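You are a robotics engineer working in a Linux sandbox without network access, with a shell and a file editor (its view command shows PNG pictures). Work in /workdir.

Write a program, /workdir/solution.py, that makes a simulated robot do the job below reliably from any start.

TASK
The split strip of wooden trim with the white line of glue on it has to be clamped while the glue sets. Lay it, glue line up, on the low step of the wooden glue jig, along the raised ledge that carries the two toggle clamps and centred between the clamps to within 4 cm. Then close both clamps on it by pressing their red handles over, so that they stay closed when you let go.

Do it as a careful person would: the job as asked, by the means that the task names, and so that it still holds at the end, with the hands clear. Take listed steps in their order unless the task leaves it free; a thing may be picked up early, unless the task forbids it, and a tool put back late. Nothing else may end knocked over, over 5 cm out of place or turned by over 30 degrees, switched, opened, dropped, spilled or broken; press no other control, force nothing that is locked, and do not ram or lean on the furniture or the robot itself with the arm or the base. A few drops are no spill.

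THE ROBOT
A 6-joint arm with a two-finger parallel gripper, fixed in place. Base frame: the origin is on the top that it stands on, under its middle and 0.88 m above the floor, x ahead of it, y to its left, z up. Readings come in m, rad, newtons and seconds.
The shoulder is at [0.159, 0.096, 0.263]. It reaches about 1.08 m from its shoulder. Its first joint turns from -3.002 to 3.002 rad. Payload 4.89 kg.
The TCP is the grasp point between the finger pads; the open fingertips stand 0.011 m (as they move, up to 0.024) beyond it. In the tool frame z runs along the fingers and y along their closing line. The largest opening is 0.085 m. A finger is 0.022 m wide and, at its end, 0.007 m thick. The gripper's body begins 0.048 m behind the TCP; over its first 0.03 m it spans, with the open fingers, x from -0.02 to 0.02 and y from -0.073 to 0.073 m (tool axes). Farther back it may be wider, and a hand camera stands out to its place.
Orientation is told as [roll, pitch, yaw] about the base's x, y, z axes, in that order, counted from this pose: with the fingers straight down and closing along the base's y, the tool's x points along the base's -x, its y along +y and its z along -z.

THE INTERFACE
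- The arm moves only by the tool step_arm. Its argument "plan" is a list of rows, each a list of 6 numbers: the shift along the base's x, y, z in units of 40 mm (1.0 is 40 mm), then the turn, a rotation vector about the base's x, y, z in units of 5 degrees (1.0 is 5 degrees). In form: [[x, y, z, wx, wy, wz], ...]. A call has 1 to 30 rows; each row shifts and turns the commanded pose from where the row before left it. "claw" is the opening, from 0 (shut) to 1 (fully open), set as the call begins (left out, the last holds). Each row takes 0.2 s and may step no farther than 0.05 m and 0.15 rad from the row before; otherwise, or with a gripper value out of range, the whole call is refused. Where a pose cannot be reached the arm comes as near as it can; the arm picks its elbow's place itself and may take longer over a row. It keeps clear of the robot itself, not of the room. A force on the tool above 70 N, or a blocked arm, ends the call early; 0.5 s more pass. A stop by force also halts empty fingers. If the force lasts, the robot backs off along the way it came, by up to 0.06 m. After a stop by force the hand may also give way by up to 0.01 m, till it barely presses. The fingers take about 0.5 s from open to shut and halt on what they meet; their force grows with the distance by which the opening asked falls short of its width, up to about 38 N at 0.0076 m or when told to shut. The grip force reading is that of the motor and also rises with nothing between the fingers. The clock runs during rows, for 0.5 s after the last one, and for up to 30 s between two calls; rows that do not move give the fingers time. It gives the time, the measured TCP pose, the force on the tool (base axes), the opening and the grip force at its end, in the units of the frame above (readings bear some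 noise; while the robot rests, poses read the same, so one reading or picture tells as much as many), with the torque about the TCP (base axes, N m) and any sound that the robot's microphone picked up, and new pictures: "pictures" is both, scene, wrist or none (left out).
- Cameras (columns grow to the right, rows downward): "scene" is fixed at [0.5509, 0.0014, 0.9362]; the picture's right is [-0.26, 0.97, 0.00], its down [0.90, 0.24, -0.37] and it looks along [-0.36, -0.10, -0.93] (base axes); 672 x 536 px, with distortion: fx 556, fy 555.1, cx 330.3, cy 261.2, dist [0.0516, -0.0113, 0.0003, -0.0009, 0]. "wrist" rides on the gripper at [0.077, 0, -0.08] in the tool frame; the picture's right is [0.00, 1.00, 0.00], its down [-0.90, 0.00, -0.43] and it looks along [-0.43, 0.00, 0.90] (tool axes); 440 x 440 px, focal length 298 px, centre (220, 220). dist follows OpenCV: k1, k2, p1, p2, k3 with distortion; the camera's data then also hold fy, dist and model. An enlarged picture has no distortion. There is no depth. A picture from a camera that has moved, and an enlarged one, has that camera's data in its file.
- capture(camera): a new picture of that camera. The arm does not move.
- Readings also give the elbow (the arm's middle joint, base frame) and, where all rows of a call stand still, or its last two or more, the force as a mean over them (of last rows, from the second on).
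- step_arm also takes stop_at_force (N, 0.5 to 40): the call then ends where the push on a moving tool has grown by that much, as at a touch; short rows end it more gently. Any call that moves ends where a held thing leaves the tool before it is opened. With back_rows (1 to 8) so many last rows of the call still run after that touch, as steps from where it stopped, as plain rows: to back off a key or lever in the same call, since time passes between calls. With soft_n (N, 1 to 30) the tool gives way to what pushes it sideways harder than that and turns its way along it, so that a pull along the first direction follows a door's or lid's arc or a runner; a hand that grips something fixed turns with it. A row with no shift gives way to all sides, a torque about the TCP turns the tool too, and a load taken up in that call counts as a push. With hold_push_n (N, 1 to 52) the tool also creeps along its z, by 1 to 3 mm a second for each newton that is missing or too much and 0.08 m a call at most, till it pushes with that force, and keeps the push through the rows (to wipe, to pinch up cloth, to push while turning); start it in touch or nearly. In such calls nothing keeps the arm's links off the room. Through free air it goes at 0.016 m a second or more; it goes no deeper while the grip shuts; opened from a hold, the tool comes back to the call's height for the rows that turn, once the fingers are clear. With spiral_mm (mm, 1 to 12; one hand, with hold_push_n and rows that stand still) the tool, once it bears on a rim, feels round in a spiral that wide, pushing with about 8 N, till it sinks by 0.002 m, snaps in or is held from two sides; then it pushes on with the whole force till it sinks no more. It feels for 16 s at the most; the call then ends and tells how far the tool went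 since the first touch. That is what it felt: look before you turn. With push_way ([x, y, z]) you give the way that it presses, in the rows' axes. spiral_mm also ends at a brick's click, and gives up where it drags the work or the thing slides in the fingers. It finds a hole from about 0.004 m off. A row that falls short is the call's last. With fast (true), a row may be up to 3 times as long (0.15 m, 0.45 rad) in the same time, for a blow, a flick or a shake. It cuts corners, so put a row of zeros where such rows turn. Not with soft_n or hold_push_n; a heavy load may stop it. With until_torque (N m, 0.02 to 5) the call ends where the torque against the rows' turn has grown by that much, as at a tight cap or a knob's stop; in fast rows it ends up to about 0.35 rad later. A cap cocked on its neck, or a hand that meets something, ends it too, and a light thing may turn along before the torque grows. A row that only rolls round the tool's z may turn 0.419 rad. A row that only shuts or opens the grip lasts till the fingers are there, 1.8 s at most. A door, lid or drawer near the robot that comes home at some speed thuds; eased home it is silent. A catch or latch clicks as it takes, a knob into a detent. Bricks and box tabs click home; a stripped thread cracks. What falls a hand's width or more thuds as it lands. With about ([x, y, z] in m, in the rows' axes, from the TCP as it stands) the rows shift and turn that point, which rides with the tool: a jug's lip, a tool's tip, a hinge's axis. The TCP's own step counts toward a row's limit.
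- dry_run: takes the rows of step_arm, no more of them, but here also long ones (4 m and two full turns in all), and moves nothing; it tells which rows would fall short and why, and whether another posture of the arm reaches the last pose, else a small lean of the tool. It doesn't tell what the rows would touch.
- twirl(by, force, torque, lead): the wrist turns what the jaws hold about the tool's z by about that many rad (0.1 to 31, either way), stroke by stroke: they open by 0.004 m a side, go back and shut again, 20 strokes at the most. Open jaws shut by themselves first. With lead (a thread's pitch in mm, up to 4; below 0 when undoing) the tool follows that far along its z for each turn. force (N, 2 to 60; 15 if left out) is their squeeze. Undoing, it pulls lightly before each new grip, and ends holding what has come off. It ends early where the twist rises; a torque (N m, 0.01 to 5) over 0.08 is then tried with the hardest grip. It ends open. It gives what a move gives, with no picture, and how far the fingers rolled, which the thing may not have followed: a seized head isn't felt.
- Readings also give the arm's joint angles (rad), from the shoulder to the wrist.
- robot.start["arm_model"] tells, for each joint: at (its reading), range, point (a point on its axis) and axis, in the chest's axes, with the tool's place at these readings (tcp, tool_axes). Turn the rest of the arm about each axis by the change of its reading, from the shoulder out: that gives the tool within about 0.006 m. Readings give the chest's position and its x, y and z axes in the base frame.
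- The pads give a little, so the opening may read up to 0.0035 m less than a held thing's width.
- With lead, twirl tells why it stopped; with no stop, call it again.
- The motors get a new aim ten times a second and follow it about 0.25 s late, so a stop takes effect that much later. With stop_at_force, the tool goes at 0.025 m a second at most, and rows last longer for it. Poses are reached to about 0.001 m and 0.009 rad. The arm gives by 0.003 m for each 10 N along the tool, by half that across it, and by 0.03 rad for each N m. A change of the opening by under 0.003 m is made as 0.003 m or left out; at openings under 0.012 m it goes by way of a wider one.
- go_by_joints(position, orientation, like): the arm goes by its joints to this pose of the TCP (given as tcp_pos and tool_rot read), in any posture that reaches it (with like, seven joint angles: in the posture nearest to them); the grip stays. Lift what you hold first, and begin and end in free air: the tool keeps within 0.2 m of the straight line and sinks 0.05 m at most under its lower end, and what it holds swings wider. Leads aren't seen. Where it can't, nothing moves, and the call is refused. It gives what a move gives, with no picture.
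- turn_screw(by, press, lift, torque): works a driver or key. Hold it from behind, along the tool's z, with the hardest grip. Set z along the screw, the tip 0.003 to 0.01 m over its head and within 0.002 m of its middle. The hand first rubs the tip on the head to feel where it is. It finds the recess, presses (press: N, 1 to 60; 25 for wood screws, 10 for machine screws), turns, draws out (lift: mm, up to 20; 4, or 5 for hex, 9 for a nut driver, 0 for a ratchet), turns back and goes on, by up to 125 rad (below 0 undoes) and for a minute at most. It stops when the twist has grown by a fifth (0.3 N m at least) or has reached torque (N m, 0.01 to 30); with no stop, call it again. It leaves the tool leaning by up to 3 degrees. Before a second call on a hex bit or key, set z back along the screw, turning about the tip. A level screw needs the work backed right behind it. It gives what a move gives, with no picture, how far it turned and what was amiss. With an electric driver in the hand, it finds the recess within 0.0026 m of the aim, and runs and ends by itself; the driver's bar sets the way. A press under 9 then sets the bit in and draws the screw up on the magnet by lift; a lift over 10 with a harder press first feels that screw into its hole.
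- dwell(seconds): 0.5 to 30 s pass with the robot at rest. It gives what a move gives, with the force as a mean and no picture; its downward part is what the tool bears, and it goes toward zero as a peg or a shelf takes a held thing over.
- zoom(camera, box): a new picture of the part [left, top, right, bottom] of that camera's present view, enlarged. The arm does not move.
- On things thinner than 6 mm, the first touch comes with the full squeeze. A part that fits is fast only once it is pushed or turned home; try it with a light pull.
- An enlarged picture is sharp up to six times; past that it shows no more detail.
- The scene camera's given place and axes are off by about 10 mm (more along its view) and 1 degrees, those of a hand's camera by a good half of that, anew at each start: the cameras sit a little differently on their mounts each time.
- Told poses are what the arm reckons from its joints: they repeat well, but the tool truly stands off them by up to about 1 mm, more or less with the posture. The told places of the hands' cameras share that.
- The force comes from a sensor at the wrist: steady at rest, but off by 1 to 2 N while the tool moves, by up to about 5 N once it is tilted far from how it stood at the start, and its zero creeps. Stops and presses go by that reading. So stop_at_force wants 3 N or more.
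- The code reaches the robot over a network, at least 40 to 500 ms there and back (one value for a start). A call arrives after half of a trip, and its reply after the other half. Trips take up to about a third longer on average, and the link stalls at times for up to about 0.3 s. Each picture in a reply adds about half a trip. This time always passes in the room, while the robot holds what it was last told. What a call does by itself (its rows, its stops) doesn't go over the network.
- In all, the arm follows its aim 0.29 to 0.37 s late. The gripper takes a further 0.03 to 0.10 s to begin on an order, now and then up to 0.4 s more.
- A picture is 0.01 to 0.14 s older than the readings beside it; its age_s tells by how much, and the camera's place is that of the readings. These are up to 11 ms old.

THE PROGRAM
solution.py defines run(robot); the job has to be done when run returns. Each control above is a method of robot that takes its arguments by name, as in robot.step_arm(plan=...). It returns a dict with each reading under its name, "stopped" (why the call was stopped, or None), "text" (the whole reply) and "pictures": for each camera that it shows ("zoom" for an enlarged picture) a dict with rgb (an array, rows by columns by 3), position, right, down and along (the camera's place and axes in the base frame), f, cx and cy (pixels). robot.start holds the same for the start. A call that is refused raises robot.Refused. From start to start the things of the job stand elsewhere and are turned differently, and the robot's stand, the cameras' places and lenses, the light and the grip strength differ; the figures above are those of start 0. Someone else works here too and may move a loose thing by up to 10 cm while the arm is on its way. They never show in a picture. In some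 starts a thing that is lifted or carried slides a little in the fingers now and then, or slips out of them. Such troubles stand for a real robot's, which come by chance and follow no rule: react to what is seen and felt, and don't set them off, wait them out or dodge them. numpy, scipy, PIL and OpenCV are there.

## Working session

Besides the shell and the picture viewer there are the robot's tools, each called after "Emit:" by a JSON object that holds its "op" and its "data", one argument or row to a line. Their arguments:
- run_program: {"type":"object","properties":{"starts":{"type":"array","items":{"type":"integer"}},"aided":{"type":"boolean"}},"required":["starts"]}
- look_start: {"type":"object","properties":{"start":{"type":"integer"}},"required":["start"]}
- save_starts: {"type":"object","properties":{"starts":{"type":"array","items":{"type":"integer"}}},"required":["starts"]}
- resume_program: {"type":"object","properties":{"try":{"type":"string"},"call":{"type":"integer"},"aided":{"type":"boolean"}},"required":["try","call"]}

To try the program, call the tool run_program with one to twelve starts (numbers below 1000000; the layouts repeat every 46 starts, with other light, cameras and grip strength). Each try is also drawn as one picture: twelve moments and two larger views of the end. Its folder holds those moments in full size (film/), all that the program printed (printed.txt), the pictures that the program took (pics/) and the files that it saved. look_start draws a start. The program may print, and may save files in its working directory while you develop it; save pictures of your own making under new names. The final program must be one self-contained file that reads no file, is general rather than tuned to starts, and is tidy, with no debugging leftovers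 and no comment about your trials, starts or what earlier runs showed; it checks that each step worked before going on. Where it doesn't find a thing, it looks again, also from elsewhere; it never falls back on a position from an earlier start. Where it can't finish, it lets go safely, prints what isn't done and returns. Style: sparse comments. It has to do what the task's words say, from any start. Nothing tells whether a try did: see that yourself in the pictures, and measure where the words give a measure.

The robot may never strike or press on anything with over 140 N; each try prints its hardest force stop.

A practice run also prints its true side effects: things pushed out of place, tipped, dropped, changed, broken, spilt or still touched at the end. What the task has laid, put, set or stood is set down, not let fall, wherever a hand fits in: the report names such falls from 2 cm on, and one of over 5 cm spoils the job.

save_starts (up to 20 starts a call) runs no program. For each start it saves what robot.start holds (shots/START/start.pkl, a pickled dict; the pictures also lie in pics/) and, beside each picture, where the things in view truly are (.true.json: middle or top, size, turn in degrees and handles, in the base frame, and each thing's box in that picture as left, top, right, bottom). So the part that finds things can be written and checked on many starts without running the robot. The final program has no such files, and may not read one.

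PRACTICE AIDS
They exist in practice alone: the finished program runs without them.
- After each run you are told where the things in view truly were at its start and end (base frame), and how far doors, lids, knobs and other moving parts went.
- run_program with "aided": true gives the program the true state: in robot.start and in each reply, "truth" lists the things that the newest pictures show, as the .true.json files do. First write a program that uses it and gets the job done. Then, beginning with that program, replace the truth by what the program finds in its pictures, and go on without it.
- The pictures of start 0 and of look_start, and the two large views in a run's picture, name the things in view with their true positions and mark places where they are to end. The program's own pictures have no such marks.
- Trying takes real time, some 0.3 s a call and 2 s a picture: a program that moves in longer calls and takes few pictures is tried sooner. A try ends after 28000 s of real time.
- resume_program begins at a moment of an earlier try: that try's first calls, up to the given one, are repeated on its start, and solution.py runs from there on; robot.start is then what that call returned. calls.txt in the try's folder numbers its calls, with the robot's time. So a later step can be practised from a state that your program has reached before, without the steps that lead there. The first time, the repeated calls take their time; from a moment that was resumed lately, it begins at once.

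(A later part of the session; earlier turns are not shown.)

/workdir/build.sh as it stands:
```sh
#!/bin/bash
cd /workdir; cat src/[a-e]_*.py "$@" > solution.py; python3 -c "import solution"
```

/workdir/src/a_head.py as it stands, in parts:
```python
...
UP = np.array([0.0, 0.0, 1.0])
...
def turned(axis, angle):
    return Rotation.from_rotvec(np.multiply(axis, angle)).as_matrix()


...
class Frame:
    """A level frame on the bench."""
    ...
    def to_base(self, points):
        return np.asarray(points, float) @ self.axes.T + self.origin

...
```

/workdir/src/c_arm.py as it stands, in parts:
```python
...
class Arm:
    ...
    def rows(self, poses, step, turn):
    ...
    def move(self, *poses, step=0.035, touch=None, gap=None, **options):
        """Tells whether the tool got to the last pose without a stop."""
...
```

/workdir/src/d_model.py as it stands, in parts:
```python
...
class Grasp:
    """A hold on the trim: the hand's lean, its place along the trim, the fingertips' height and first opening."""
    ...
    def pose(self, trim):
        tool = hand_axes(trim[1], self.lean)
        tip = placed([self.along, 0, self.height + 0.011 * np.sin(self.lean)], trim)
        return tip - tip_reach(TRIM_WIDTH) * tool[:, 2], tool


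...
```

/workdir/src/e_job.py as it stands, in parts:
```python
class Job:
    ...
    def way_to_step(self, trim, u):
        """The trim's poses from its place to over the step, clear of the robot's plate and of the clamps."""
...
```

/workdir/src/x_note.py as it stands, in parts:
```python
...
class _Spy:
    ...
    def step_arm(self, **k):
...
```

Emit:
{"op": "run_program", "data": {
  "starts": [3,6,10,12,20,26,27,31,36,42,43,40],
  "aided": true
}}

```text
start 3: the program ran to its end; ended at 190 s after 112 calls; force stops 0; side effects: none; picture: runs/020_start3/film.png
truly, at the start (base frame, m): split pine trim middle [0.38, 0.031, 0.011], turned 160.0 degrees; glue jig bed top [0.43, -0.115, 0.018], turned -180.0 degrees; left toggle clamp middle [0.52, -0.237, 0.143], turned to -80.0 degrees (shut -80.0, open 0.0); right toggle clamp middle [0.34, -0.237, 0.143], turned to -80.0 degrees (shut -80.0, open 0.0); left toggle clamp rubber pad middle [0.52, -0.147, 0.128], slid to -0.0 (shut 0.0, open 0.007); left toggle clamp arm middle [0.52, -0.179, 0.107], turned to -69.4 degrees (shut -75.0, open 4.0); right toggle clamp rubber pad middle [0.34, -0.147, 0.128], slid to -0.0 (shut 0.0, open 0.007); right toggle clamp arm middle [0.34, -0.179, 0.107], turned to -69.4 degrees (shut -75.0, open 4.0)
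truly, at the end (base frame, m): split pine trim middle [0.417, -0.125, 0.029], turned -180.0 degrees; glue jig bed top [0.43, -0.115, 0.018], turned -180.0 degrees; left toggle clamp middle [0.52, -0.126, 0.121], turned to 0.0 degrees (shut -80.0, open 0.0); right toggle clamp middle [0.34, -0.126, 0.121], turned to 0.0 degrees (shut -80.0, open 0.0); left toggle clamp arm middle [0.52, -0.151, 0.066], turned to -0.0 degrees (shut -75.0, open 4.0); left toggle clamp rubber pad middle [0.52, -0.12, 0.045], slid to 0.0026 (shut 0.0, open 0.007); right toggle clamp arm middle [0.34, -0.151, 0.066], turned to -0.0 degrees (shut -75.0, open 4.0); right toggle clamp rubber pad middle [0.34, -0.12, 0.045], slid to 0.0026 (shut 0.0, open 0.007); sanding block middle [0.637, 0.02, 0.015], turned 90.0 degrees; brass hinges drawer middle [0.377, -0.072, -0.133], slid to 0.0 (shut 0.0, open 0.38)
truly, parts that move: left toggle clamp turns from -80 (shut) to 0 (open) degrees: -80 at the start, -80 to 0 on the way, 0 at the end; right toggle clamp turns from -80 (shut) to 0 (open) degrees: -80 at the start, -80 to 0 on the way, 0 at the end; left toggle clamp rubber pad slides from 0 (shut) to 7 (open) mm: -0 at the start, -0 to 2.6 on the way, 2.6 at the end; left toggle clamp arm turns from -75 (shut) to 4 (open) degrees: -69.4 at the start, -69.4 to -0 on the way, -0 at the end; right toggle clamp rubber pad slides from 0 (shut) to 7 (open) mm: -0 at the start, -0 to 2.6 on the way, 2.6 at the end; right toggle clamp arm turns from -75 (shut) to 4 (open) degrees: -69.4 at the start, -69.4 to -0 on the way, -0 at the end; brass hinges drawer slides from 0 (shut) to 380 (open) mm: 0 at the start, 0 to 0 on the way, 0 at the end; barrel bolts drawer slides from 0 (shut) to 380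 (open) mm: 0 at the start, 0 to 0 on the way, 0 at the end
The trim lies along the ledge and both clamps are closed.

start 6: the program ran to its end; ended at 103 s after 73 calls; force stops 0; side effects: none; picture: runs/020_start6/film.png
truly, at the start (base frame, m): split pine trim middle [0.422, 0.069, 0.011], turned 168.0 degrees; glue jig bed top [0.43, -0.065, 0.018], turned -180.0 degrees; left toggle clamp middle [0.52, -0.187, 0.143], turned to -80.0 degrees (shut -80.0, open 0.0); right toggle clamp middle [0.34, -0.187, 0.143], turned to -80.0 degrees (shut -80.0, open 0.0); left toggle clamp rubber pad middle [0.52, -0.096, 0.128], slid to -0.0 (shut 0.0, open 0.007); right toggle clamp rubber pad middle [0.34, -0.096, 0.128], slid to -0.0 (shut 0.0, open 0.007); left toggle clamp arm middle [0.52, -0.129, 0.107], turned to -69.4 degrees (shut -75.0, open 4.0); right toggle clamp arm middle [0.34, -0.129, 0.107], turned to -69.4 degrees (shut -75.0, open 4.0)
truly, at the end (base frame, m): split pine trim middle [0.417, -0.075, 0.029], turned -180.0 degrees; glue jig bed top [0.43, -0.065, 0.018], turned -180.0 degrees; left toggle clamp middle [0.52, -0.076, 0.121], turned to 0.0 degrees (shut -80.0, open 0.0); right toggle clamp middle [0.34, -0.076, 0.121], turned to 0.0 degrees (shut -80.0, open 0.0); left toggle clamp arm middle [0.52, -0.101, 0.066], turned to -0.0 degrees (shut -75.0, open 4.0); left toggle clamp rubber pad middle [0.52, -0.07, 0.045], slid to 0.0026 (shut 0.0, open 0.007); right toggle clamp arm middle [0.34, -0.101, 0.066], turned to -0.0 degrees (shut -75.0, open 4.0); right toggle clamp rubber pad middle [0.34, -0.07, 0.045], slid to 0.0026 (shut 0.0, open 0.007); sanding block middle [0.638, 0.07, 0.015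], turned 90.0 degrees
truly, parts that move: left toggle clamp turns from -80 (shut) to 0 (open) degrees: -80 at the start, -80 to 0 on the way, 0 at the end; right toggle clamp turns from -80 (shut) to 0 (open) degrees: -80 at the start, -80 to 0 on the way, 0 at the end; left toggle clamp rubber pad slides from 0 (shut) to 7 (open) mm: -0 at the start, -0 to 2.6 on the way, 2.6 at the end; right toggle clamp rubber pad slides from 0 (shut) to 7 (open) mm: -0 at the start, -0 to 2.6 on the way, 2.6 at the end; left toggle clamp arm turns from -75 (shut) to 4 (open) degrees: -69.4 at the start, -69.4 to -0 on the way, -0 at the end; right toggle clamp arm turns from -75 (shut) to 4 (open) degrees: -69.4 at the start, -69.4 to -0 on the way, -0 at the end; brass hinges drawer slides from 0 (shut) to 380 (open) mm: 0 at the start, 0 to 0 on the way, 0 at the end; barrel bolts drawer slides from 0 (shut) to 380 (open) mm: 0 at the start, 0 to 0 on the way, 0 at the end
The trim lies along the ledge and both clamps are closed.

start 10: the program ran to its end; ended at 109 s after 77 calls; force stops 0; side effects: none; picture: runs/020_start10/film.png
truly, at the start (base frame, m): split pine trim middle [0.285, 0.056, 0.011], turned 18.0 degrees; glue jig bed top [0.43, -0.065, 0.018], turned -180.0 degrees; left toggle clamp middle [0.52, -0.187, 0.143], turned to -80.0 degrees (shut -80.0, open 0.0); right toggle clamp middle [0.34, -0.187, 0.143], turned to -80.0 degrees (shut -80.0, open 0.0); right toggle clamp arm middle [0.34, -0.129, 0.107], turned to -69.4 degrees (shut -75.0, open 4.0)
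truly, at the end (base frame, m): split pine trim middle [0.437, -0.075, 0.029], turned 0.0 degrees; glue jig bed top [0.43, -0.065, 0.018], turned -180.0 degrees; left toggle clamp middle [0.52, -0.076, 0.121], turned to 0.0 degrees (shut -80.0, open 0.0); right toggle clamp middle [0.34, -0.076, 0.121], turned to 0.0 degrees (shut -80.0, open 0.0); left toggle clamp arm middle [0.52, -0.101, 0.066], turned to -0.0 degrees (shut -75.0, open 4.0); left toggle clamp rubber pad middle [0.52, -0.07, 0.045], slid to 0.0026 (shut 0.0, open 0.007); right toggle clamp arm middle [0.34, -0.101, 0.066], turned to -0.0 degrees (shut -75.0, open 4.0); right toggle clamp rubber pad middle [0.34, -0.07, 0.045], slid to 0.0026 (shut 0.0, open 0.007); sanding block middle [0.639, 0.07, 0.015], turned 90.0 degrees
truly, parts that move: left toggle clamp turns from -80 (shut) to 0 (open) degrees: -80 at the start, -80 to 0 on the way, 0 at the end; right toggle clamp turns from -80 (shut) to 0 (open) degrees: -80 at the start, -80 to 0 on the way, 0 at the end; right toggle clamp arm turns from -75 (shut) to 4 (open) degrees: -69.4 at the start, -69.4 to -0 on the way, -0 at the end; right toggle clamp rubber pad slides from 0 (shut) to 7 (open) mm: -0 at the start, -0 to 2.6 on the way, 2.6 at the end; left toggle clamp rubber pad slides from 0 (shut) to 7 (open) mm: -0 at the start, -0 to 2.6 on the way, 2.6 at the end; left toggle clamp arm turns from -75 (shut) to 4 (open) degrees: -69.4 at the start, -69.4 to -0 on the way, -0 at the end; brass hinges drawer slides from 0 (shut) to 380 (open) mm: 0 at the start, 0 to 0 on the way, 0 at the end
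The trim lies along the ledge and both clamps are closed.

start 12: the program ran to its end; ended at 123 s after 88 calls; force stops 0; side effects: none; picture: runs/020_start12/film.png
truly, at the start (base frame, m): split pine trim middle [0.376, 0.094, 0.011], turned 159.0 degrees; glue jig bed top [0.43, -0.065, 0.018], turned -180.0 degrees; left toggle clamp middle [0.52, -0.187, 0.143], turned to -80.0 degrees (shut -80.0, open 0.0); right toggle clamp middle [0.34, -0.187, 0.143], turned to -80.0 degrees (shut -80.0, open 0.0); left toggle clamp rubber pad middle [0.52, -0.096, 0.128], slid to -0.0 (shut 0.0, open 0.007); left toggle clamp arm middle [0.52, -0.129, 0.107], turned to -69.4 degrees (shut -75.0, open 4.0); right toggle clamp rubber pad middle [0.34, -0.096, 0.128], slid to -0.0 (shut 0.0, open 0.007); right toggle clamp arm middle [0.34, -0.129, 0.107], turned to -69.4 degrees (shut -75.0, open 4.0); sanding block middle [0.615, 0.045, 0.015], turned 90.0 degrees
truly, at the end (base frame, m): split pine trim middle [0.416, -0.075, 0.029], turned -180.0 degrees; glue jig bed top [0.43, -0.065, 0.018], turned -180.0 degrees; left toggle clamp middle [0.52, -0.076, 0.121], turned to 0.0 degrees (shut -80.0, open 0.0); right toggle clamp middle [0.34, -0.076, 0.121], turned to 0.0 degrees (shut -80.0, open 0.0); left toggle clamp arm middle [0.52, -0.101, 0.066], turned to -0.0 degrees (shut -75.0, open 4.0); left toggle clamp rubber pad middle [0.52, -0.07, 0.045], slid to 0.0026 (shut 0.0, open 0.007); right toggle clamp arm middle [0.34, -0.101, 0.066], turned to -0.0 degrees (shut -75.0, open 4.0); right toggle clamp rubber pad middle [0.34, -0.07, 0.045], slid to 0.0026 (shut 0.0, open 0.007); sanding block middle [0.615, 0.045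, 0.015], turned 90.0 degrees; brass hinges drawer middle [0.377, -0.022, -0.133], slid to 0.0 (shut 0.0, open 0.38)
truly, parts that move: left toggle clamp turns from -80 (shut) to 0 (open) degrees: -80 at the start, -80 to 0 on the way, 0 at the end; right toggle clamp turns from -80 (shut) to 0 (open) degrees: -80 at the start, -80 to 0 on the way, 0 at the end; left toggle clamp rubber pad slides from 0 (shut) to 7 (open) mm: -0 at the start, -0 to 2.6 on the way, 2.6 at the end; left toggle clamp arm turns from -75 (shut) to 4 (open) degrees: -69.4 at the start, -69.4 to -0 on the way, -0 at the end; right toggle clamp rubber pad slides from 0 (shut) to 7 (open) mm: -0 at the start, -0 to 2.6 on the way, 2.6 at the end; right toggle clamp arm turns from -75 (shut) to 4 (open) degrees: -69.4 at the start, -69.4 to -0 on the way, -0 at the end; brass hinges drawer slides from 0 (shut) to 380 (open) mm: 0 at the start, 0 to 0 on the way, 0 at the end; barrel bolts drawer slides from 0 (shut) to 380 (open) mm: 0 at the start, 0 to 0 on the way, 0 at the end
The trim lies along the ledge and both clamps are closed.

start 20: the program ran to its end; ended at 127 s after 75 calls; force stops 0; side effects: none; picture: runs/020_start20/film.png
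truly, at the start (base frame, m): split pine trim middle [0.209, 0.231, 0.011], turned 44.0 degrees; glue jig bed top [0.35, 0.187, 0.018], turned -135.0 degrees; left toggle clamp middle [0.5, 0.165, 0.143], turned to -80.0 degrees (shut -80.0, open 0.0); right toggle clamp middle [0.373, 0.037, 0.143], turned to -80.0 degrees (shut -80.0, open 0.0); right toggle clamp arm middle [0.332, 0.078, 0.107], turned to -69.4 degrees (shut -75.0, open 4.0); right toggle clamp rubber pad middle [0.309, 0.101, 0.128], slid to -0.0 (shut 0.0, open 0.007); left toggle clamp arm middle [0.459, 0.206, 0.107], turned to -69.4 degrees (shut -75.0, open 4.0); left toggle clamp rubber pad middle [0.436, 0.229, 0.128], slid to -0.0 (shut 0.0, open 0.007)
truly, at the end (base frame, m): split pine trim middle [0.363, 0.186, 0.029], turned 45.0 degrees; glue jig bed top [0.35, 0.187, 0.018], turned -135.0 degrees; left toggle clamp middle [0.422, 0.243, 0.121], turned to 0.0 degrees (shut -80.0, open 0.0); right toggle clamp middle [0.294, 0.116, 0.121], turned to 0.0 degrees (shut -80.0, open 0.0); left toggle clamp arm middle [0.439, 0.226, 0.066], turned to -0.0 degrees (shut -75.0, open 4.0); left toggle clamp rubber pad middle [0.417, 0.247, 0.045], slid to 0.0026 (shut 0.0, open 0.007); right toggle clamp arm middle [0.312, 0.098, 0.066], turned to -0.0 degrees (shut -75.0, open 4.0); right toggle clamp rubber pad middle [0.29, 0.12, 0.045], slid to 0.0026 (shut 0.0, open 0.007); sanding block middle [0.366, 0.433, 0.015], turned 135.0 degrees
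truly, parts that move: left toggle clamp turns from -80 (shut) to 0 (open) degrees: -80 at the start, -80 to 0 on the way, 0 at the end; right toggle clamp turns from -80 (shut) to 0 (open) degrees: -80 at the start, -80 to 0 on the way, 0 at the end; right toggle clamp arm turns from -75 (shut) to 4 (open) degrees: -69.4 at the start, -69.4 to -0 on the way, -0 at the end; right toggle clamp rubber pad slides from 0 (shut) to 7 (open) mm: -0 at the start, -0 to 2.6 on the way, 2.6 at the end; left toggle clamp arm turns from -75 (shut) to 4 (open) degrees: -69.4 at the start, -69.4 to -0 on the way, -0 at the end; left toggle clamp rubber pad slides from 0 (shut) to 7 (open) mm: -0 at the start, -0 to 2.6 on the way, 2.6 at the end; brass hinges drawer slides from 0 (shut) to 380 (open) mm: 0 at the start, 0 to 0 on the way, 0 at the end
The trim lies along the ledge and both clamps are closed.

start 26: the program ran to its end; ended at 144 s after 104 calls; force stops 0; side effects: none; picture: runs/020_start26/film.png
truly, at the start (base frame, m): split pine trim middle [0.287, 0.068, 0.011], turned -19.0 degrees; glue jig bed top [0.43, -0.065, 0.018], turned -180.0 degrees; left toggle clamp middle [0.52, -0.187, 0.143], turned to -80.0 degrees (shut -80.0, open 0.0); right toggle clamp middle [0.34, -0.187, 0.143], turned to -80.0 degrees (shut -80.0, open 0.0); left toggle clamp rubber pad middle [0.52, -0.097, 0.128], slid to -0.0 (shut 0.0, open 0.007); right toggle clamp rubber pad middle [0.34, -0.097, 0.128], slid to -0.0 (shut 0.0, open 0.007); left toggle clamp arm middle [0.52, -0.129, 0.107], turned to -69.4 degrees (shut -75.0, open 4.0); right toggle clamp arm middle [0.34, -0.129, 0.107], turned to -69.4 degrees (shut -75.0, open 4.0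); sanding block middle [0.631, 0.07, 0.015], turned 90.0 degrees
truly, at the end (base frame, m): split pine trim middle [0.437, -0.074, 0.029], turned 0.0 degrees; glue jig bed top [0.43, -0.065, 0.018], turned -180.0 degrees; left toggle clamp middle [0.52, -0.076, 0.121], turned to 0.0 degrees (shut -80.0, open 0.0); right toggle clamp middle [0.34, -0.076, 0.121], turned to 0.0 degrees (shut -80.0, open 0.0); left toggle clamp arm middle [0.52, -0.101, 0.066], turned to -0.0 degrees (shut -75.0, open 4.0); left toggle clamp rubber pad middle [0.52, -0.07, 0.045], slid to 0.0026 (shut 0.0, open 0.007); right toggle clamp arm middle [0.34, -0.101, 0.066], turned to -0.0 degrees (shut -75.0, open 4.0); right toggle clamp rubber pad middle [0.34, -0.07, 0.045], slid to 0.0026 (shut 0.0, open 0.007); sanding block middle [0.631, 0.07, 0.015], turned 90.0 degrees
truly, parts that move: left toggle clamp turns from -80 (shut) to 0 (open) degrees: -80 at the start, -80 to 0 on the way, 0 at the end; right toggle clamp turns from -80 (shut) to 0 (open) degrees: -80 at the start, -80 to 0 on the way, 0 at the end; left toggle clamp rubber pad slides from 0 (shut) to 7 (open) mm: -0 at the start, -0 to 2.6 on the way, 2.6 at the end; right toggle clamp rubber pad slides from 0 (shut) to 7 (open) mm: -0 at the start, -0 to 2.6 on the way, 2.6 at the end; left toggle clamp arm turns from -75 (shut) to 4 (open) degrees: -69.4 at the start, -69.4 to -0 on the way, -0 at the end; right toggle clamp arm turns from -75 (shut) to 4 (open) degrees: -69.4 at the start, -69.4 to -0 on the way, -0 at the end; brass hinges drawer slides from 0 (shut) to 380 (open) mm: 0 at the start, 0 to 0 on the way, 0 at the end
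The trim lies along the ledge and both clamps are closed.

start 27: the program ran to its end; ended at 109 s after 76 calls; force stops 0; side effects: none; picture: runs/020_start27/film.png
truly, at the start (base frame, m): split pine trim middle [0.329, 0.047, 0.011], turned 175.0 degrees; glue jig bed top [0.43, -0.065, 0.018], turned -180.0 degrees; left toggle clamp middle [0.52, -0.187, 0.143], turned to -80.0 degrees (shut -80.0, open 0.0); right toggle clamp middle [0.34, -0.187, 0.143], turned to -80.0 degrees (shut -80.0, open 0.0); left toggle clamp rubber pad middle [0.52, -0.096, 0.128], slid to -0.0 (shut 0.0, open 0.007); right toggle clamp rubber pad middle [0.34, -0.096, 0.128], slid to -0.0 (shut 0.0, open 0.007); left toggle clamp arm middle [0.52, -0.129, 0.107], turned to -69.4 degrees (shut -75.0, open 4.0); right toggle clamp arm middle [0.34, -0.129, 0.107], turned to -69.4 degrees (shut -75.0, open 4.0); sanding block middle [0.615, 0.094, 0.015], turned 90.0 degrees
truly, at the end (base frame, m): split pine trim middle [0.417, -0.075, 0.029], turned -180.0 degrees; glue jig bed top [0.43, -0.065, 0.018], turned -180.0 degrees; left toggle clamp middle [0.52, -0.076, 0.121], turned to 0.0 degrees (shut -80.0, open 0.0); right toggle clamp middle [0.34, -0.076, 0.121], turned to 0.0 degrees (shut -80.0, open 0.0); left toggle clamp arm middle [0.52, -0.101, 0.066], turned to -0.0 degrees (shut -75.0, open 4.0); left toggle clamp rubber pad middle [0.52, -0.07, 0.045], slid to 0.0026 (shut 0.0, open 0.007); right toggle clamp arm middle [0.34, -0.101, 0.066], turned to -0.0 degrees (shut -75.0, open 4.0); right toggle clamp rubber pad middle [0.34, -0.07, 0.045], slid to 0.0026 (shut 0.0, open 0.007); sanding block middle [0.615, 0.094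, 0.015], turned 90.0 degrees; brass hinges drawer middle [0.377, -0.022, -0.133], slid to 0.0 (shut 0.0, open 0.38)
truly, parts that move: left toggle clamp turns from -80 (shut) to 0 (open) degrees: -80 at the start, -80 to 0 on the way, 0 at the end; right toggle clamp turns from -80 (shut) to 0 (open) degrees: -80 at the start, -80 to 0 on the way, 0 at the end; left toggle clamp rubber pad slides from 0 (shut) to 7 (open) mm: -0 at the start, -0 to 2.6 on the way, 2.6 at the end; right toggle clamp rubber pad slides from 0 (shut) to 7 (open) mm: -0 at the start, -0 to 2.6 on the way, 2.6 at the end; left toggle clamp arm turns from -75 (shut) to 4 (open) degrees: -69.4 at the start, -69.4 to -0 on the way, -0 at the end; right toggle clamp arm turns from -75 (shut) to 4 (open) degrees: -69.4 at the start, -69.4 to -0 on the way, -0 at the end; brass hinges drawer slides from 0 (shut) to 380 (open) mm: 0 at the start, 0 to 0 on the way, 0 at the end
The trim lies along the ledge and both clamps are closed.

start 31: the program ran to its end; ended at 122 s after 76 calls; force stops 0; side effects: none; picture: runs/020_start31/film.png
truly, at the start (base frame, m): split pine trim middle [0.377, 0.084, 0.011], turned 21.0 degrees; glue jig bed top [0.43, -0.065, 0.018], turned -180.0 degrees; left toggle clamp middle [0.52, -0.187, 0.143], turned to -80.0 degrees (shut -80.0, open 0.0); right toggle clamp middle [0.34, -0.187, 0.143], turned to -80.0 degrees (shut -80.0, open 0.0); left toggle clamp rubber pad middle [0.52, -0.096, 0.128], slid to -0.0 (shut 0.0, open 0.007); right toggle clamp rubber pad middle [0.34, -0.096, 0.128], slid to -0.0 (shut 0.0, open 0.007); left toggle clamp arm middle [0.52, -0.129, 0.107], turned to -69.4 degrees (shut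 -75.0, open 4.0); right toggle clamp arm middle [0.34, -0.129, 0.107], turned to -69.4 degrees (shut -75.0, open 4.0); sanding block middle [0.639, 0.07, 0.015], turned 90.0 degrees
truly, at the end (base frame, m): split pine trim middle [0.437, -0.074, 0.029], turned 0.0 degrees; glue jig bed top [0.43, -0.065, 0.018], turned -180.0 degrees; left toggle clamp middle [0.52, -0.076, 0.121], turned to 0.0 degrees (shut -80.0, open 0.0); right toggle clamp middle [0.34, -0.076, 0.121], turned to 0.0 degrees (shut -80.0, open 0.0); left toggle clamp arm middle [0.52, -0.101, 0.066], turned to -0.0 degrees (shut -75.0, open 4.0); left toggle clamp rubber pad middle [0.52, -0.07, 0.045], slid to 0.0026 (shut 0.0, open 0.007); right toggle clamp arm middle [0.34, -0.101, 0.066], turned to -0.0 degrees (shut -75.0, open 4.0); right toggle clamp rubber pad middle [0.34, -0.07, 0.045], slid to 0.0026 (shut 0.0, open 0.007); sanding block middle [0.639, 0.07, 0.015], turned 90.0 degrees; brass hinges drawer middle [0.377, -0.022, -0.133], slid to 0.0 (shut 0.0, open 0.38)
truly, parts that move: left toggle clamp turns from -80 (shut) to 0 (open) degrees: -80 at the start, -80 to 0 on the way, 0 at the end; right toggle clamp turns from -80 (shut) to 0 (open) degrees: -80 at the start, -80 to 0 on the way, 0 at the end; left toggle clamp rubber pad slides from 0 (shut) to 7 (open) mm: -0 at the start, -0 to 2.6 on the way, 2.6 at the end; right toggle clamp rubber pad slides from 0 (shut) to 7 (open) mm: -0 at the start, -0 to 2.6 on the way, 2.6 at the end; left toggle clamp arm turns from -75 (shut) to 4 (open) degrees: -69.4 at the start, -69.4 to -0 on the way, -0 at the end; right toggle clamp arm turns from -75 (shut) to 4 (open) degrees: -69.4 at the start, -69.4 to -0 on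 the way, -0 at the end; brass hinges drawer slides from 0 (shut) to 380 (open) mm: 0 at the start, 0 to 0 on the way, 0 at the end
The trim lies along the ledge and both clamps are closed.

start 36: the program ran to its end; ended at 142 s after 105 calls; force stops 0; side effects: none; picture: runs/020_start36/film.png
truly, at the start (base frame, m): split pine trim middle [0.237, 0.093, 0.011], turned 178.0 degrees; glue jig bed top [0.43, -0.065, 0.018], turned -180.0 degrees; left toggle clamp middle [0.52, -0.187, 0.143], turned to -80.0 degrees (shut -80.0, open 0.0); right toggle clamp middle [0.34, -0.187, 0.143], turned to -80.0 degrees (shut -80.0, open 0.0); left toggle clamp arm middle [0.52, -0.129, 0.107], turned to -69.4 degrees (shut -75.0, open 4.0); left toggle clamp rubber pad middle [0.52, -0.096, 0.128], slid to -0.0 (shut 0.0, open 0.007); right toggle clamp arm middle [0.34, -0.129, 0.107], turned to -69.4 degrees (shut -75.0, open 4.0); right toggle clamp rubber pad middle [0.34, -0.096, 0.128], slid to -0.0 (shut 0.0, open 0.007)
truly, at the end (base frame, m): split pine trim middle [0.417, -0.075, 0.029], turned 180.0 degrees; glue jig bed top [0.43, -0.065, 0.018], turned -180.0 degrees; left toggle clamp middle [0.52, -0.076, 0.121], turned to 0.0 degrees (shut -80.0, open 0.0); right toggle clamp middle [0.34, -0.076, 0.121], turned to 0.0 degrees (shut -80.0, open 0.0); left toggle clamp arm middle [0.52, -0.101, 0.066], turned to -0.0 degrees (shut -75.0, open 4.0); left toggle clamp rubber pad middle [0.52, -0.07, 0.045], slid to 0.0026 (shut 0.0, open 0.007); right toggle clamp arm middle [0.34, -0.101, 0.066], turned to -0.0 degrees (shut -75.0, open 4.0); right toggle clamp rubber pad middle [0.34, -0.07, 0.045], slid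 to 0.0026 (shut 0.0, open 0.007); sanding block middle [0.615, 0.097, 0.015], turned 90.0 degrees; brass hinges drawer middle [0.377, -0.022, -0.133], slid to 0.0 (shut 0.0, open 0.38)
truly, parts that move: left toggle clamp turns from -80 (shut) to 0 (open) degrees: -80 at the start, -80 to 0 on the way, 0 at the end; right toggle clamp turns from -80 (shut) to 0 (open) degrees: -80 at the start, -80 to 0 on the way, 0 at the end; left toggle clamp arm turns from -75 (shut) to 4 (open) degrees: -69.4 at the start, -69.4 to -0 on the way, -0 at the end; left toggle clamp rubber pad slides from 0 (shut) to 7 (open) mm: -0 at the start, -0 to 2.6 on the way, 2.6 at the end; right toggle clamp arm turns from -75 (shut) to 4 (open) degrees: -69.4 at the start, -69.4 to -0 on the way, -0 at the end; right toggle clamp rubber pad slides from 0 (shut) to 7 (open) mm: -0 at the start, -0 to 2.6 on the way, 2.6 at the end; brass hinges drawer slides from 0 (shut) to 380 (open) mm: 0 at the start, 0 to 0 on the way, 0 at the end; barrel bolts drawer slides from 0 (shut) to 380 (open) mm: 0 at the start, 0 to 0 on the way, 0 at the end
STOP 36 reach ['lay_trim772', 'carry676', 'move361']
The trim lies along the ledge and both clamps are closed.

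start 42: the program ran to its end; ended at 157 s after 102 calls; force stops 0; side effects: none; picture: runs/020_start42/film.png
truly, at the start (base frame, m): split pine trim middle [0.304, 0.054, 0.011], turned -165.0 degrees; glue jig bed top [0.43, -0.065, 0.018], turned -180.0 degrees; left toggle clamp middle [0.52, -0.187, 0.143], turned to -80.0 degrees (shut -80.0, open 0.0); right toggle clamp middle [0.34, -0.187, 0.143], turned to -80.0 degrees (shut -80.0, open 0.0); sanding block middle [0.642, 0.07, 0.015], turned 90.0 degrees; left toggle clamp rubber pad middle [0.52, -0.097, 0.128], slid to -0.0 (shut 0.0, open 0.007); right toggle clamp rubber pad middle [0.34, -0.097, 0.128], slid to -0.0 (shut 0.0, open 0.007); left toggle clamp arm middle [0.52, -0.129, 0.107], turned to -69.4 degrees (shut -75.0, open 4.0)
truly, at the end (base frame, m): split pine trim middle [0.417, -0.075, 0.029], turned 180.0 degrees; glue jig bed top [0.43, -0.065, 0.018], turned -180.0 degrees; left toggle clamp middle [0.52, -0.076, 0.121], turned to 0.0 degrees (shut -80.0, open 0.0); right toggle clamp middle [0.34, -0.076, 0.121], turned to 0.0 degrees (shut -80.0, open 0.0); left toggle clamp arm middle [0.52, -0.101, 0.066], turned to -0.0 degrees (shut -75.0, open 4.0); left toggle clamp rubber pad middle [0.52, -0.07, 0.045], slid to 0.0026 (shut 0.0, open 0.007); right toggle clamp arm middle [0.34, -0.101, 0.066], turned to -0.0 degrees (shut -75.0, open 4.0); right toggle clamp rubber pad middle [0.34, -0.07, 0.045], slid to 0.0026 (shut 0.0, open 0.007); sanding block middle [0.642, 0.07, 0.015], turned 90.0 degrees
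truly, parts that move: left toggle clamp turns from -80 (shut) to 0 (open) degrees: -80 at the start, -80 to 0 on the way, 0 at the end; right toggle clamp turns from -80 (shut) to 0 (open) degrees: -80 at the start, -80 to 0 on the way, 0 at the end; left toggle clamp rubber pad slides from 0 (shut) to 7 (open) mm: -0 at the start, -0 to 2.6 on the way, 2.6 at the end; right toggle clamp rubber pad slides from 0 (shut) to 7 (open) mm: -0 at the start, -0 to 2.6 on the way, 2.6 at the end; left toggle clamp arm turns from -75 (shut) to 4 (open) degrees: -69.4 at the start, -69.4 to -0 on the way, -0 at the end; right toggle clamp arm turns from -75 (shut) to 4 (open) degrees: -69.4 at the start, -69.4 to -0 on the way, -0 at the end; brass hinges drawer slides from 0 (shut) to 380 (open) mm: 0 at the start, 0 to 0 on the way, 0 at the end
The trim lies along the ledge and both clamps are closed.

start 43: the program ran to its end; ended at 128 s after 83 calls; force stops 0; side effects: none; picture: runs/020_start43/film.png
truly, at the start (base frame, m): split pine trim middle [0.423, 0.073, 0.011], turned -27.0 degrees; glue jig bed top [0.43, -0.065, 0.018], turned -180.0 degrees; left toggle clamp middle [0.52, -0.187, 0.143], turned to -80.0 degrees (shut -80.0, open 0.0); right toggle clamp middle [0.34, -0.187, 0.143], turned to -80.0 degrees (shut -80.0, open 0.0); right toggle clamp rubber pad middle [0.34, -0.096, 0.128], slid to -0.0 (shut 0.0, open 0.007); left toggle clamp rubber pad middle [0.52, -0.096, 0.128], slid to -0.0 (shut 0.0, open 0.007); right toggle clamp arm middle [0.34, -0.129, 0.107], turned to -69.4 degrees (shut -75.0, open 4.0); left toggle clamp arm middle [0.52, -0.129, 0.107], turned to -69.4 degrees (shut -75.0, open 4.0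)
truly, at the end (base frame, m): split pine trim middle [0.438, -0.074, 0.029], turned 0.0 degrees; glue jig bed top [0.43, -0.065, 0.018], turned -180.0 degrees; left toggle clamp middle [0.52, -0.076, 0.121], turned to 0.0 degrees (shut -80.0, open 0.0); right toggle clamp middle [0.34, -0.076, 0.121], turned to 0.0 degrees (shut -80.0, open 0.0); left toggle clamp arm middle [0.52, -0.101, 0.066], turned to -0.0 degrees (shut -75.0, open 4.0); left toggle clamp rubber pad middle [0.52, -0.07, 0.045], slid to 0.0026 (shut 0.0, open 0.007); right toggle clamp arm middle [0.34, -0.101, 0.066], turned to -0.0 degrees (shut -75.0, open 4.0); right toggle clamp rubber pad middle [0.34, -0.07, 0.045], slid to 0.0026 (shut 0.0, open 0.007); sanding block middle [0.646, 0.07, 0.015], turned 90.0 degrees; brass hinges drawer middle [0.377, -0.022, -0.133], slid to 0.0 (shut 0.0, open 0.38)
truly, parts that move: left toggle clamp turns from -80 (shut) to 0 (open) degrees: -80 at the start, -80 to 0 on the way, 0 at the end; right toggle clamp turns from -80 (shut) to 0 (open) degrees: -80 at the start, -80 to 0 on the way, 0 at the end; right toggle clamp rubber pad slides from 0 (shut) to 7 (open) mm: -0 at the start, -0 to 2.6 on the way, 2.6 at the end; left toggle clamp rubber pad slides from 0 (shut) to 7 (open) mm: -0 at the start, -0 to 2.6 on the way, 2.6 at the end; right toggle clamp arm turns from -75 (shut) to 4 (open) degrees: -69.4 at the start, -69.4 to -0 on the way, -0 at the end; left toggle clamp arm turns from -75 (shut) to 4 (open) degrees: -69.4 at the start, -69.4 to -0 on the way, -0 at the end; brass hinges drawer slides from 0 (shut) to 380 (open) mm: 0 at the start, 0 to 0 on the way, 0 at the end; barrel bolts drawer slides from 0 (shut) to 380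 (open) mm: 0 at the start, 0 to 0 on the way, 0 at the end
The trim lies along the ledge and both clamps are closed.

start 40: the program ran to its end; ended at 124 s after 85 calls; force stops 0; side effects: none; picture: runs/020_start40/film.png
truly, at the start (base frame, m): split pine trim middle [0.41, 0.13, 0.011], turned -180.0 degrees; glue jig bed top [0.43, -0.065, 0.018], turned -180.0 degrees; left toggle clamp middle [0.52, -0.187, 0.143], turned to -80.0 degrees (shut -80.0, open 0.0); right toggle clamp middle [0.34, -0.187, 0.143], turned to -80.0 degrees (shut -80.0, open 0.0); left toggle clamp arm middle [0.52, -0.129, 0.107], turned to -69.4 degrees (shut -75.0, open 4.0); left toggle clamp rubber pad middle [0.52, -0.097, 0.128], slid to -0.0 (shut 0.0, open 0.007); right toggle clamp arm middle [0.34, -0.129, 0.107], turned to -69.4 degrees (shut -75.0, open 4.0); right toggle clamp rubber pad middle [0.34, -0.097, 0.128], slid to -0.0 (shut 0.0, open 0.007)
truly, at the end (base frame, m): split pine trim middle [0.417, -0.075, 0.029], turned -180.0 degrees; glue jig bed top [0.43, -0.065, 0.018], turned -180.0 degrees; left toggle clamp middle [0.52, -0.076, 0.121], turned to 0.0 degrees (shut -80.0, open 0.0); right toggle clamp middle [0.34, -0.076, 0.121], turned to 0.0 degrees (shut -80.0, open 0.0); left toggle clamp arm middle [0.52, -0.101, 0.066], turned to -0.0 degrees (shut -75.0, open 4.0); left toggle clamp rubber pad middle [0.52, -0.07, 0.045], slid to 0.0026 (shut 0.0, open 0.007); right toggle clamp arm middle [0.34, -0.101, 0.066], turned to -0.0 degrees (shut -75.0, open 4.0); right toggle clamp rubber pad middle [0.34, -0.07, 0.045], slid to 0.0026 (shut 0.0, open 0.007); sanding block middle [0.64, 0.07, 0.015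], turned 90.0 degrees; brass hinges drawer middle [0.377, -0.022, -0.133], slid to 0.0 (shut 0.0, open 0.38)
truly, parts that move: left toggle clamp turns from -80 (shut) to 0 (open) degrees: -80 at the start, -80 to 0 on the way, 0 at the end; right toggle clamp turns from -80 (shut) to 0 (open) degrees: -80 at the start, -80 to 0 on the way, 0 at the end; left toggle clamp arm turns from -75 (shut) to 4 (open) degrees: -69.4 at the start, -69.4 to -0 on the way, -0 at the end; left toggle clamp rubber pad slides from 0 (shut) to 7 (open) mm: -0 at the start, -0 to 2.6 on the way, 2.6 at the end; right toggle clamp arm turns from -75 (shut) to 4 (open) degrees: -69.4 at the start, -69.4 to -0 on the way, -0 at the end; right toggle clamp rubber pad slides from 0 (shut) to 7 (open) mm: -0 at the start, -0 to 2.6 on the way, 2.6 at the end; brass hinges drawer slides from 0 (shut) to 380 (open) mm: 0 at the start, 0 to 0 on the way, 0 at the end
The trim lies along the ledge and both clamps are closed.
```

```bash
cd /workdir && for s in 3 12 26 36 42 40; do echo == $s; grep -v -e handles -e swung -e "  shows \[" runs/020_start$s/log.txt; done; grep -c . runs/020_start*/log.txt | tr '\n' ' '; grep -h -e "not swung" -e "False" -e "None$" runs/020_start*/log.txt | grep -v pushed; sed -n 674,678p solution.py
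```

```text
== 3
trim h [23.8 23.5] [-40.5 141.9   0. ] [  0.    0.  -20.5] EE 215
grasp 8 0 0.005 0.062 u -0.003
grip 0.044 37.6
carry stopped stopped in row 4: the held thing left the too [-0.038  0.141  0.062] 0.0
trim h [23.6 23.5] [-40.5 141.1   0. ] [  0.    0.  -20.3] EE 216
grasp 8 0 0.005 0.062 u -0.003
grip 0.044 36.8
carry stopped stopped in row 5: the held thing left the too [-0.035  0.137  0.064] 0.0332
trim h [23.9 23.7] [-41.5 142.3   0. ] [  0.   0. -21.] EE 216
grasp 8 0 0.005 0.062 u -0.003
grip 0.044 37.0
carry stopped stopped in row 5: the held thing left the too [-0.037  0.139  0.064] 0.0
trim h [23.4 23.2] [-40.9 143.9   0. ] [  0.    0.  -21.1] EE 215
grasp 8 0 0.005 0.062 u -0.003
grip 0.044 37.5
down [0.0003 0.0071 0.0482] stopped in row 11: the force on the tool chan [-0.1, -0.3, -1.2]
trim h [41.6 41. ] [-3.4  6.2 18. ] [ 0.  0. -0.] EE 230
pushed None
trim h [42.1 41.7] [-3.6 -9.8 18. ] [0.  0.  0.2] EE 230
== 12
trim h [23.  22.6] [-44.1 154.5   0. ] [  0.    0.  -21.4] EE 216
grasp 8 0 0.005 0.062 u -0.003
grip 0.0439 43.0
carry stopped stopped in row 4: the held thing left the too [-0.042  0.154  0.056] 0.0
trim h [23.2 22.9] [-45.6 153.9   0. ] [  0.    0.  -21.5] EE 216
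grasp 8 0 0.005 0.062 u -0.003
grip 0.0439 42.4
down [-0.0006  0.007   0.0458] stopped in row 12: the force on the tool chan [0.8, 1.2, 0.2]
trim h [41.  40.4] [-3.7  5.9 18. ] [ 0.  0. -0.] EE 230
pushed None
trim h [40.4 40. ] [ -3.1 -10.1  18. ] [0.  0.  0.1] EE 230
== 26
trim h [23.7 24.1] [-152.   137.4    0. ] [  0.    0.  -18.7] EE 216
grasp 16 0 0.005 0.062 u -0.003
grip 0.0439 38.6
carry stopped stopped in row 12: the held thing left the to [-0.085  0.127  0.065] 0.0
trim h [23.1 23. ] [-104.4  133.8    0. ] [  0.    0.  -18.9] EE 216
grasp 8 0 0.005 0.062 u -0.003
grip 0.0439 38.5
carry stopped stopped in row 19: the held thing left the to [-0.001  0.069  0.064] 0.0
trim h [39.2 28.3] [-0.4 85.3 12.2] [-10.8  -3.5 -17.6] EE 223
grasp 8 0 0.005 0.062 u -0.003
grip 0.0439 38.6
down [0.0004 0.0069 0.05  ] stopped in row 11: the force on the tool chan [0.2, -0.8, -0.6]
trim h [40.6 40.3] [-2.6  7.6 18. ] [ 0.  0. -0.] EE 229
pushed None
trim h [41.3 41.4] [-2.9 -8.  18. ] [ 0.   0.  -0.1] EE 229
== 36
trim h [21.7 21.9] [-183.5  156.7    0. ] [ 0.   0.  -1.7] E- 215
grasp 20 -0.015 0.005 0.062 u -0.003
grip 0.044 40.5
carry stopped None [-0.191  0.158  0.031] 0.044
down [-0.1909  0.187   0.0311] stopped in row 3: the force on the tool chang [1.5, -1.3, -0.9]
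trim h [22.4 22.6] [-182.7  185.6    0. ] [ 0.   0.  -1.8] E- 215
grasp 16 0 0.005 0.062 u -0.003
grip 0.044 39.7
down [0.0039 0.0067 0.0471] stopped in row 11: the force on the tool chan [0.7, 0.6, 4.4]
trim h [39.7 39.8] [-3.   5.4 18. ] [ 0.   0.  -0.3] EE 229
pushed None
trim h [40.2 40.4] [ -2.9 -10.5  18. ] [ 0.   0.  -0.2] EE 229
== 42
trim h [22.4 22.6] [-115.4  120.9    0. ] [ 0.   0.  14.8] EE 215
grasp 8 0 0.005 0.062 u -0.003
grip 0.044 34.7
carry stopped stopped in row 16: the held thing left the to [-0.     0.105  0.064] 0.0
trim h [23.2 23.2] [-18.5 106.8   0. ] [  0.    0.  -14.9] EE 215
grasp 8 0 0.005 0.062 u -0.003
grip 0.044 34.9
carry stopped stopped in row 6: the held thing left the too [-0.006  0.104  0.064] 0.0
trim h [23.2 22.9] [-19.7 106.7   0. ] [  0.    0.  -14.7] EE 215
grasp 8 0 0.005 0.062 u -0.003
grip 0.044 35.0
down [0.0006 0.0069 0.0415] stopped in row 14: the force on the tool chan [-1.1, -0.3, 0.2]
trim h [41.1 40.8] [-3.1  5.5 18. ] [0.  0.  0.2] EE 229
pushed None
trim h [40.7 40.4] [ -3.3 -10.4  18. ] [ 0.   0.  -0.1] EE 230
== 40
trim h [22.7 22.4] [ -9.6 194.2   0. ] [0.  0.  0.3] EE 216
grasp 8 0 0.005 0.062 u -0.003
grip 0.044 35.0
carry stopped stopped in row 5: the held thing left the too [-0.006  0.187  0.064] 0.0
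trim h [23.5 22.8] [-10.1 194.    0. ] [ 0.   0.  -1.3] EE 215
grasp 8 0 0.005 0.062 u -0.003
grip 0.044 34.8
down [0.0004 0.0071 0.0479] stopped in row 10: the force on the tool chan [0.7, 1.2, 1.9]
trim h [40.8 40.6] [-2.6  6.1 18. ] [ 0.   0.  -0.3] EE 229
pushed None
trim h [41.2 40.9] [-2.1 -9.9 18. ] [0.  0.  0.2] EE 230
runs/020_start10/log.txt:18 runs/020_start12/log.txt:23 runs/020_start20/log.txt:19 runs/020_start26/log.txt:30 runs/020_start27/log.txt:19 runs/020_start3/log.txt:31 runs/020_start31/log.txt:19 runs/020_start36/log.txt:25 runs/020_start40/log.txt:22 runs/020_start42/log.txt:29 runs/020_start43/log.txt:21 runs/020_start6/log.txt:18             arm.move(hover, step=0.015)
            return trim
        if not arm.move(*route, step=0.01, touch=6):
            note("carry stopped", arm.state["stopped"], self.jig.to_local(arm.pose[0]).round(3), arm.gap)
            if self.holds_trim():
```

```bash
cd /workdir && ls runs/020_start36; grep -n -i -B6 -A4 "reach" runs/020_start36/calls.txt | cut -c1-330 | head -40; sed -n 28,42p runs/020_start36/calls.txt | cut -c1-260
```

```text
calls.txt
film
film.png
log.txt
pics
printed.txt
solution.py
28 26.3 s dry_run
29 26.4 s dry_run
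30 26.6 s dry_run
31 26.7 s dry_run
32 28.9 s step_arm
33 29.1 s capture
34 32.1 s step_arm
35 34.2 s step_arm
36 34.4 s capture
37 35.6 s step_arm
38 37.8 s step_arm
39 39.0 s step_arm
40 40.4 s step_arm
41 42.2 s step_arm
42 42.4 s dry_run
```

```bash
cd /workdir && cat > src/x_t.py <<'E'


def run(robot):
    job = Job(robot)
    arm = job.arm
    arm.state = robot.step_arm(plan=[[0.0]*6], pictures="none")
    job.jig = Frame(0.43, -0.065, 0)
    trim = job.jig.to_base([-0.1835, 0.1567, 0]), turned(UP, np.radians(-1.7))
    grasp = Grasp(np.radians(20), -0.015, 0.005, 0.062)
    route = [grasp.pose(p) for p in job.way_to_step(trim, -0.003)]
    print(arm.pose[0], [r[0].round(3) for r in route])
    print(robot.dry_run(plan=arm.rows(route, 0.1, 0.6)))
    print(robot.dry_run(plan=arm.rows(route, 0.01, 0.12)[:30]))
    print(arm.move(*route, step=0.01, touch=6), arm.state["text"])
E
./build.sh src/x_note.py src/x_t.py
```

```text
(no output)
```

Emit:
{"op": "resume_program", "data": {
  "try": "020_start36",
  "call": 36,
  "aided": true
}}

```text
start 36: the program ran to its end; ended at 51 s after 5 calls; force stops 0; side effects: split trim is still touched; picture: runs/021_start36/film.png
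truly, at the start (base frame, m): split pine trim middle [0.237, 0.093, 0.011], turned 178.0 degrees; glue jig bed top [0.43, -0.065, 0.018], turned -180.0 degrees; left toggle clamp middle [0.52, -0.187, 0.143], turned to -80.0 degrees (shut -80.0, open 0.0); right toggle clamp middle [0.34, -0.187, 0.143], turned to -80.0 degrees (shut -80.0, open 0.0); left toggle clamp arm middle [0.52, -0.129, 0.107], turned to -69.4 degrees (shut -75.0, open 4.0); left toggle clamp rubber pad middle [0.52, -0.096, 0.128], slid to -0.0 (shut 0.0, open 0.007); right toggle clamp arm middle [0.34, -0.129, 0.107], turned to -69.4 degrees (shut -75.0, open 4.0); right toggle clamp rubber pad middle [0.34, -0.096, 0.128], slid to -0.0 (shut 0.0, open 0.007)
truly, at the end (base frame, m): split pine trim middle [0.412, -0.058, 0.039], turned -180.0 degrees; glue jig bed top [0.43, -0.065, 0.018], turned -180.0 degrees; left toggle clamp middle [0.52, -0.187, 0.143], turned to -80.0 degrees (shut -80.0, open 0.0); right toggle clamp middle [0.34, -0.187, 0.143], turned to -80.0 degrees (shut -80.0, open 0.0); left toggle clamp arm middle [0.52, -0.129, 0.107], turned to -69.4 degrees (shut -75.0, open 4.0); brass hinges drawer middle [0.377, -0.022, -0.133], slid to 0.0 (shut 0.0, open 0.38); sanding block middle [0.615, 0.097, 0.015], turned 90.0 degrees
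truly, parts that move: left toggle clamp turns from -80 (shut) to 0 (open) degrees: -80 at the start, -80 to -80 on the way, -80 at the end; right toggle clamp turns from -80 (shut) to 0 (open) degrees: -80 at the start, -80 to -80 on the way, -80 at the end; left toggle clamp arm turns from -75 (shut) to 4 (open) degrees: -69.4 at the start, -69.4 to -69.4 on the way, -69.4 at the end; left toggle clamp rubber pad slides from 0 (shut) to 7 (open) mm: -0 at the start, -0 to -0 on the way, -0 at the end; right toggle clamp arm turns from -75 (shut) to 4 (open) degrees: -69.4 at the start, -69.4 to -69.4 on the way, -69.4 at the end; right toggle clamp rubber pad slides from 0 (shut) to 7 (open) mm: -0 at the start, -0 to -0 on the way, -0 at the end; brass hinges drawer slides from 0 (shut) to 380 (open) mm: 0 at the start, 0 to 0 on the way, 0 at the end
'turns', 'axis': [-1.0, 0.0, 0.0], 'pivot': [0.52, -0.145, 0.066], 'now': -69.4, 'shut_open': [-75.0, 4.0]}, {'name': 'sanding block', 'centre': [0.615, 0.097, 0.015], 'size': [0.11, 0.062, 0.03], 'yaw': 90.0, 'tilt': 0, 'foot_top_z': [0.0, 0.03]}], 'pictures': {}}
{'stopped': None, 'text': 'every row is in reach', 'every row is in reach': '', 'truth': [{'name': 'split pine trim', 'centre': [0.237, 0.092, 0.011], 'size': [0.26, 0.044, 0.022], 'yaw': 178.0, 'tilt': 0, 'foot_top_z': [0.0, 0.022]}, {'name': 'glue jig bed', 'top': [0.43, -0.065, 0.018], 'size': [0.3, 0.06], 'yaw': -180.0}, {'name': 'left toggle clamp', 'centre': [0.52, -0.187, 0.143], 'handles': [[0.52, -0.203, 0.171]], 'moves': 'turns', 'axis': [-1.0, 0.0, 0.0], 'pivot': [0.52, -0.145, 0.066], 'now': -80.0, 'shut_open': [-80.0, 0.0]}, {'name': 'right toggle clamp', 'centre': [0.34, -0.187, 0.143], 'handles': [[0.34, -0.203, 0.171]], 'moves': 'turns', 'axis':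 [-1.0, 0.0, 0.0], 'pivot': [0.34, -0.145, 0.066], 'now': -80.0, 'shut_open': [-80.0, 0.0]}, {'name': 'right toggle clamp rubber pad', 'centre': [0.34, -0.096, 0.128], 'moves': 'slides', 'axis': [0.0, -0.94, 0.35], 'now': -0.0, 'shut_open': [0.0, 0.007]}, {'name': 'brass hinges drawer', 'centre': [0.377, -0.022, -0.133], 'handles': [[0.377, 0.175, -0.134]], 'moves': 'slides', 'axis': [0.0, 1.0, 0.0], 'now': 0.0, 'shut_open': [0.0, 0.38]}, {'name': 'right toggle clamp arm', 'centre': [0.34, -0.129, 0.107], 'moves': 'turns', 'axis': [-1.0, 0.0, 0.0], 'pivot': [0.34, -0.145, 0.066], 'now': -69.4, 'shut_open': [-75.0, 4.0]}, {'name': 'left toggle clamp rubber pad', 'centre': [0.52, -0.096, 0.128], 'moves': 'slides', 'axis': [0.0, -0.94, 0.35], 'now': -0.0, 'shut_open': [0.0, 0.007]}, {'name': 'left toggle clamp arm', 'centre': [0.52, -0.129, 0.107], 'moves': 'turns', 'axis': [-1.0, 0.0, 0.0], 'pivot': [0.52, -0.145, 0.066], 'now': -69.4, 'shut_open': [-75.0, 4.0]}, {'name': 'sanding block', 'centre': [0.615, 0.097, 0.015], 'size': [0.11, 0.062, 0.03], 'yaw': 90.0, 'tilt': 0, 'foot_top_z': [0.0, 0.03]}], 'pictures': {}}
True time_s: 50.6
tcp_pos: [0.4191, -0.058, 0.0636]
tool_rot: [0.0, 0.349, 0.0]
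ft_force: [1.5, -0.8, -1.8]
moment: [0.11, 0.25, -0.02]
finger_gap: 0.044
finger_force: 41.0
joint angles: [-0.436, 0.333, 0.0, 2.3, 2.314, 1.716, -0.414]
elbow: [0.189, -0.0519, 0.6652]
joints allow a turn about the tool's z of: [3.316, -2.618]
chest position: [0.0001, -0.0001, 0.2631]
chest axes: [[1.0, 0.0, 0.0], [0.0, 1.0, 0.0], [0.0, 0.0, 1.0]]
```

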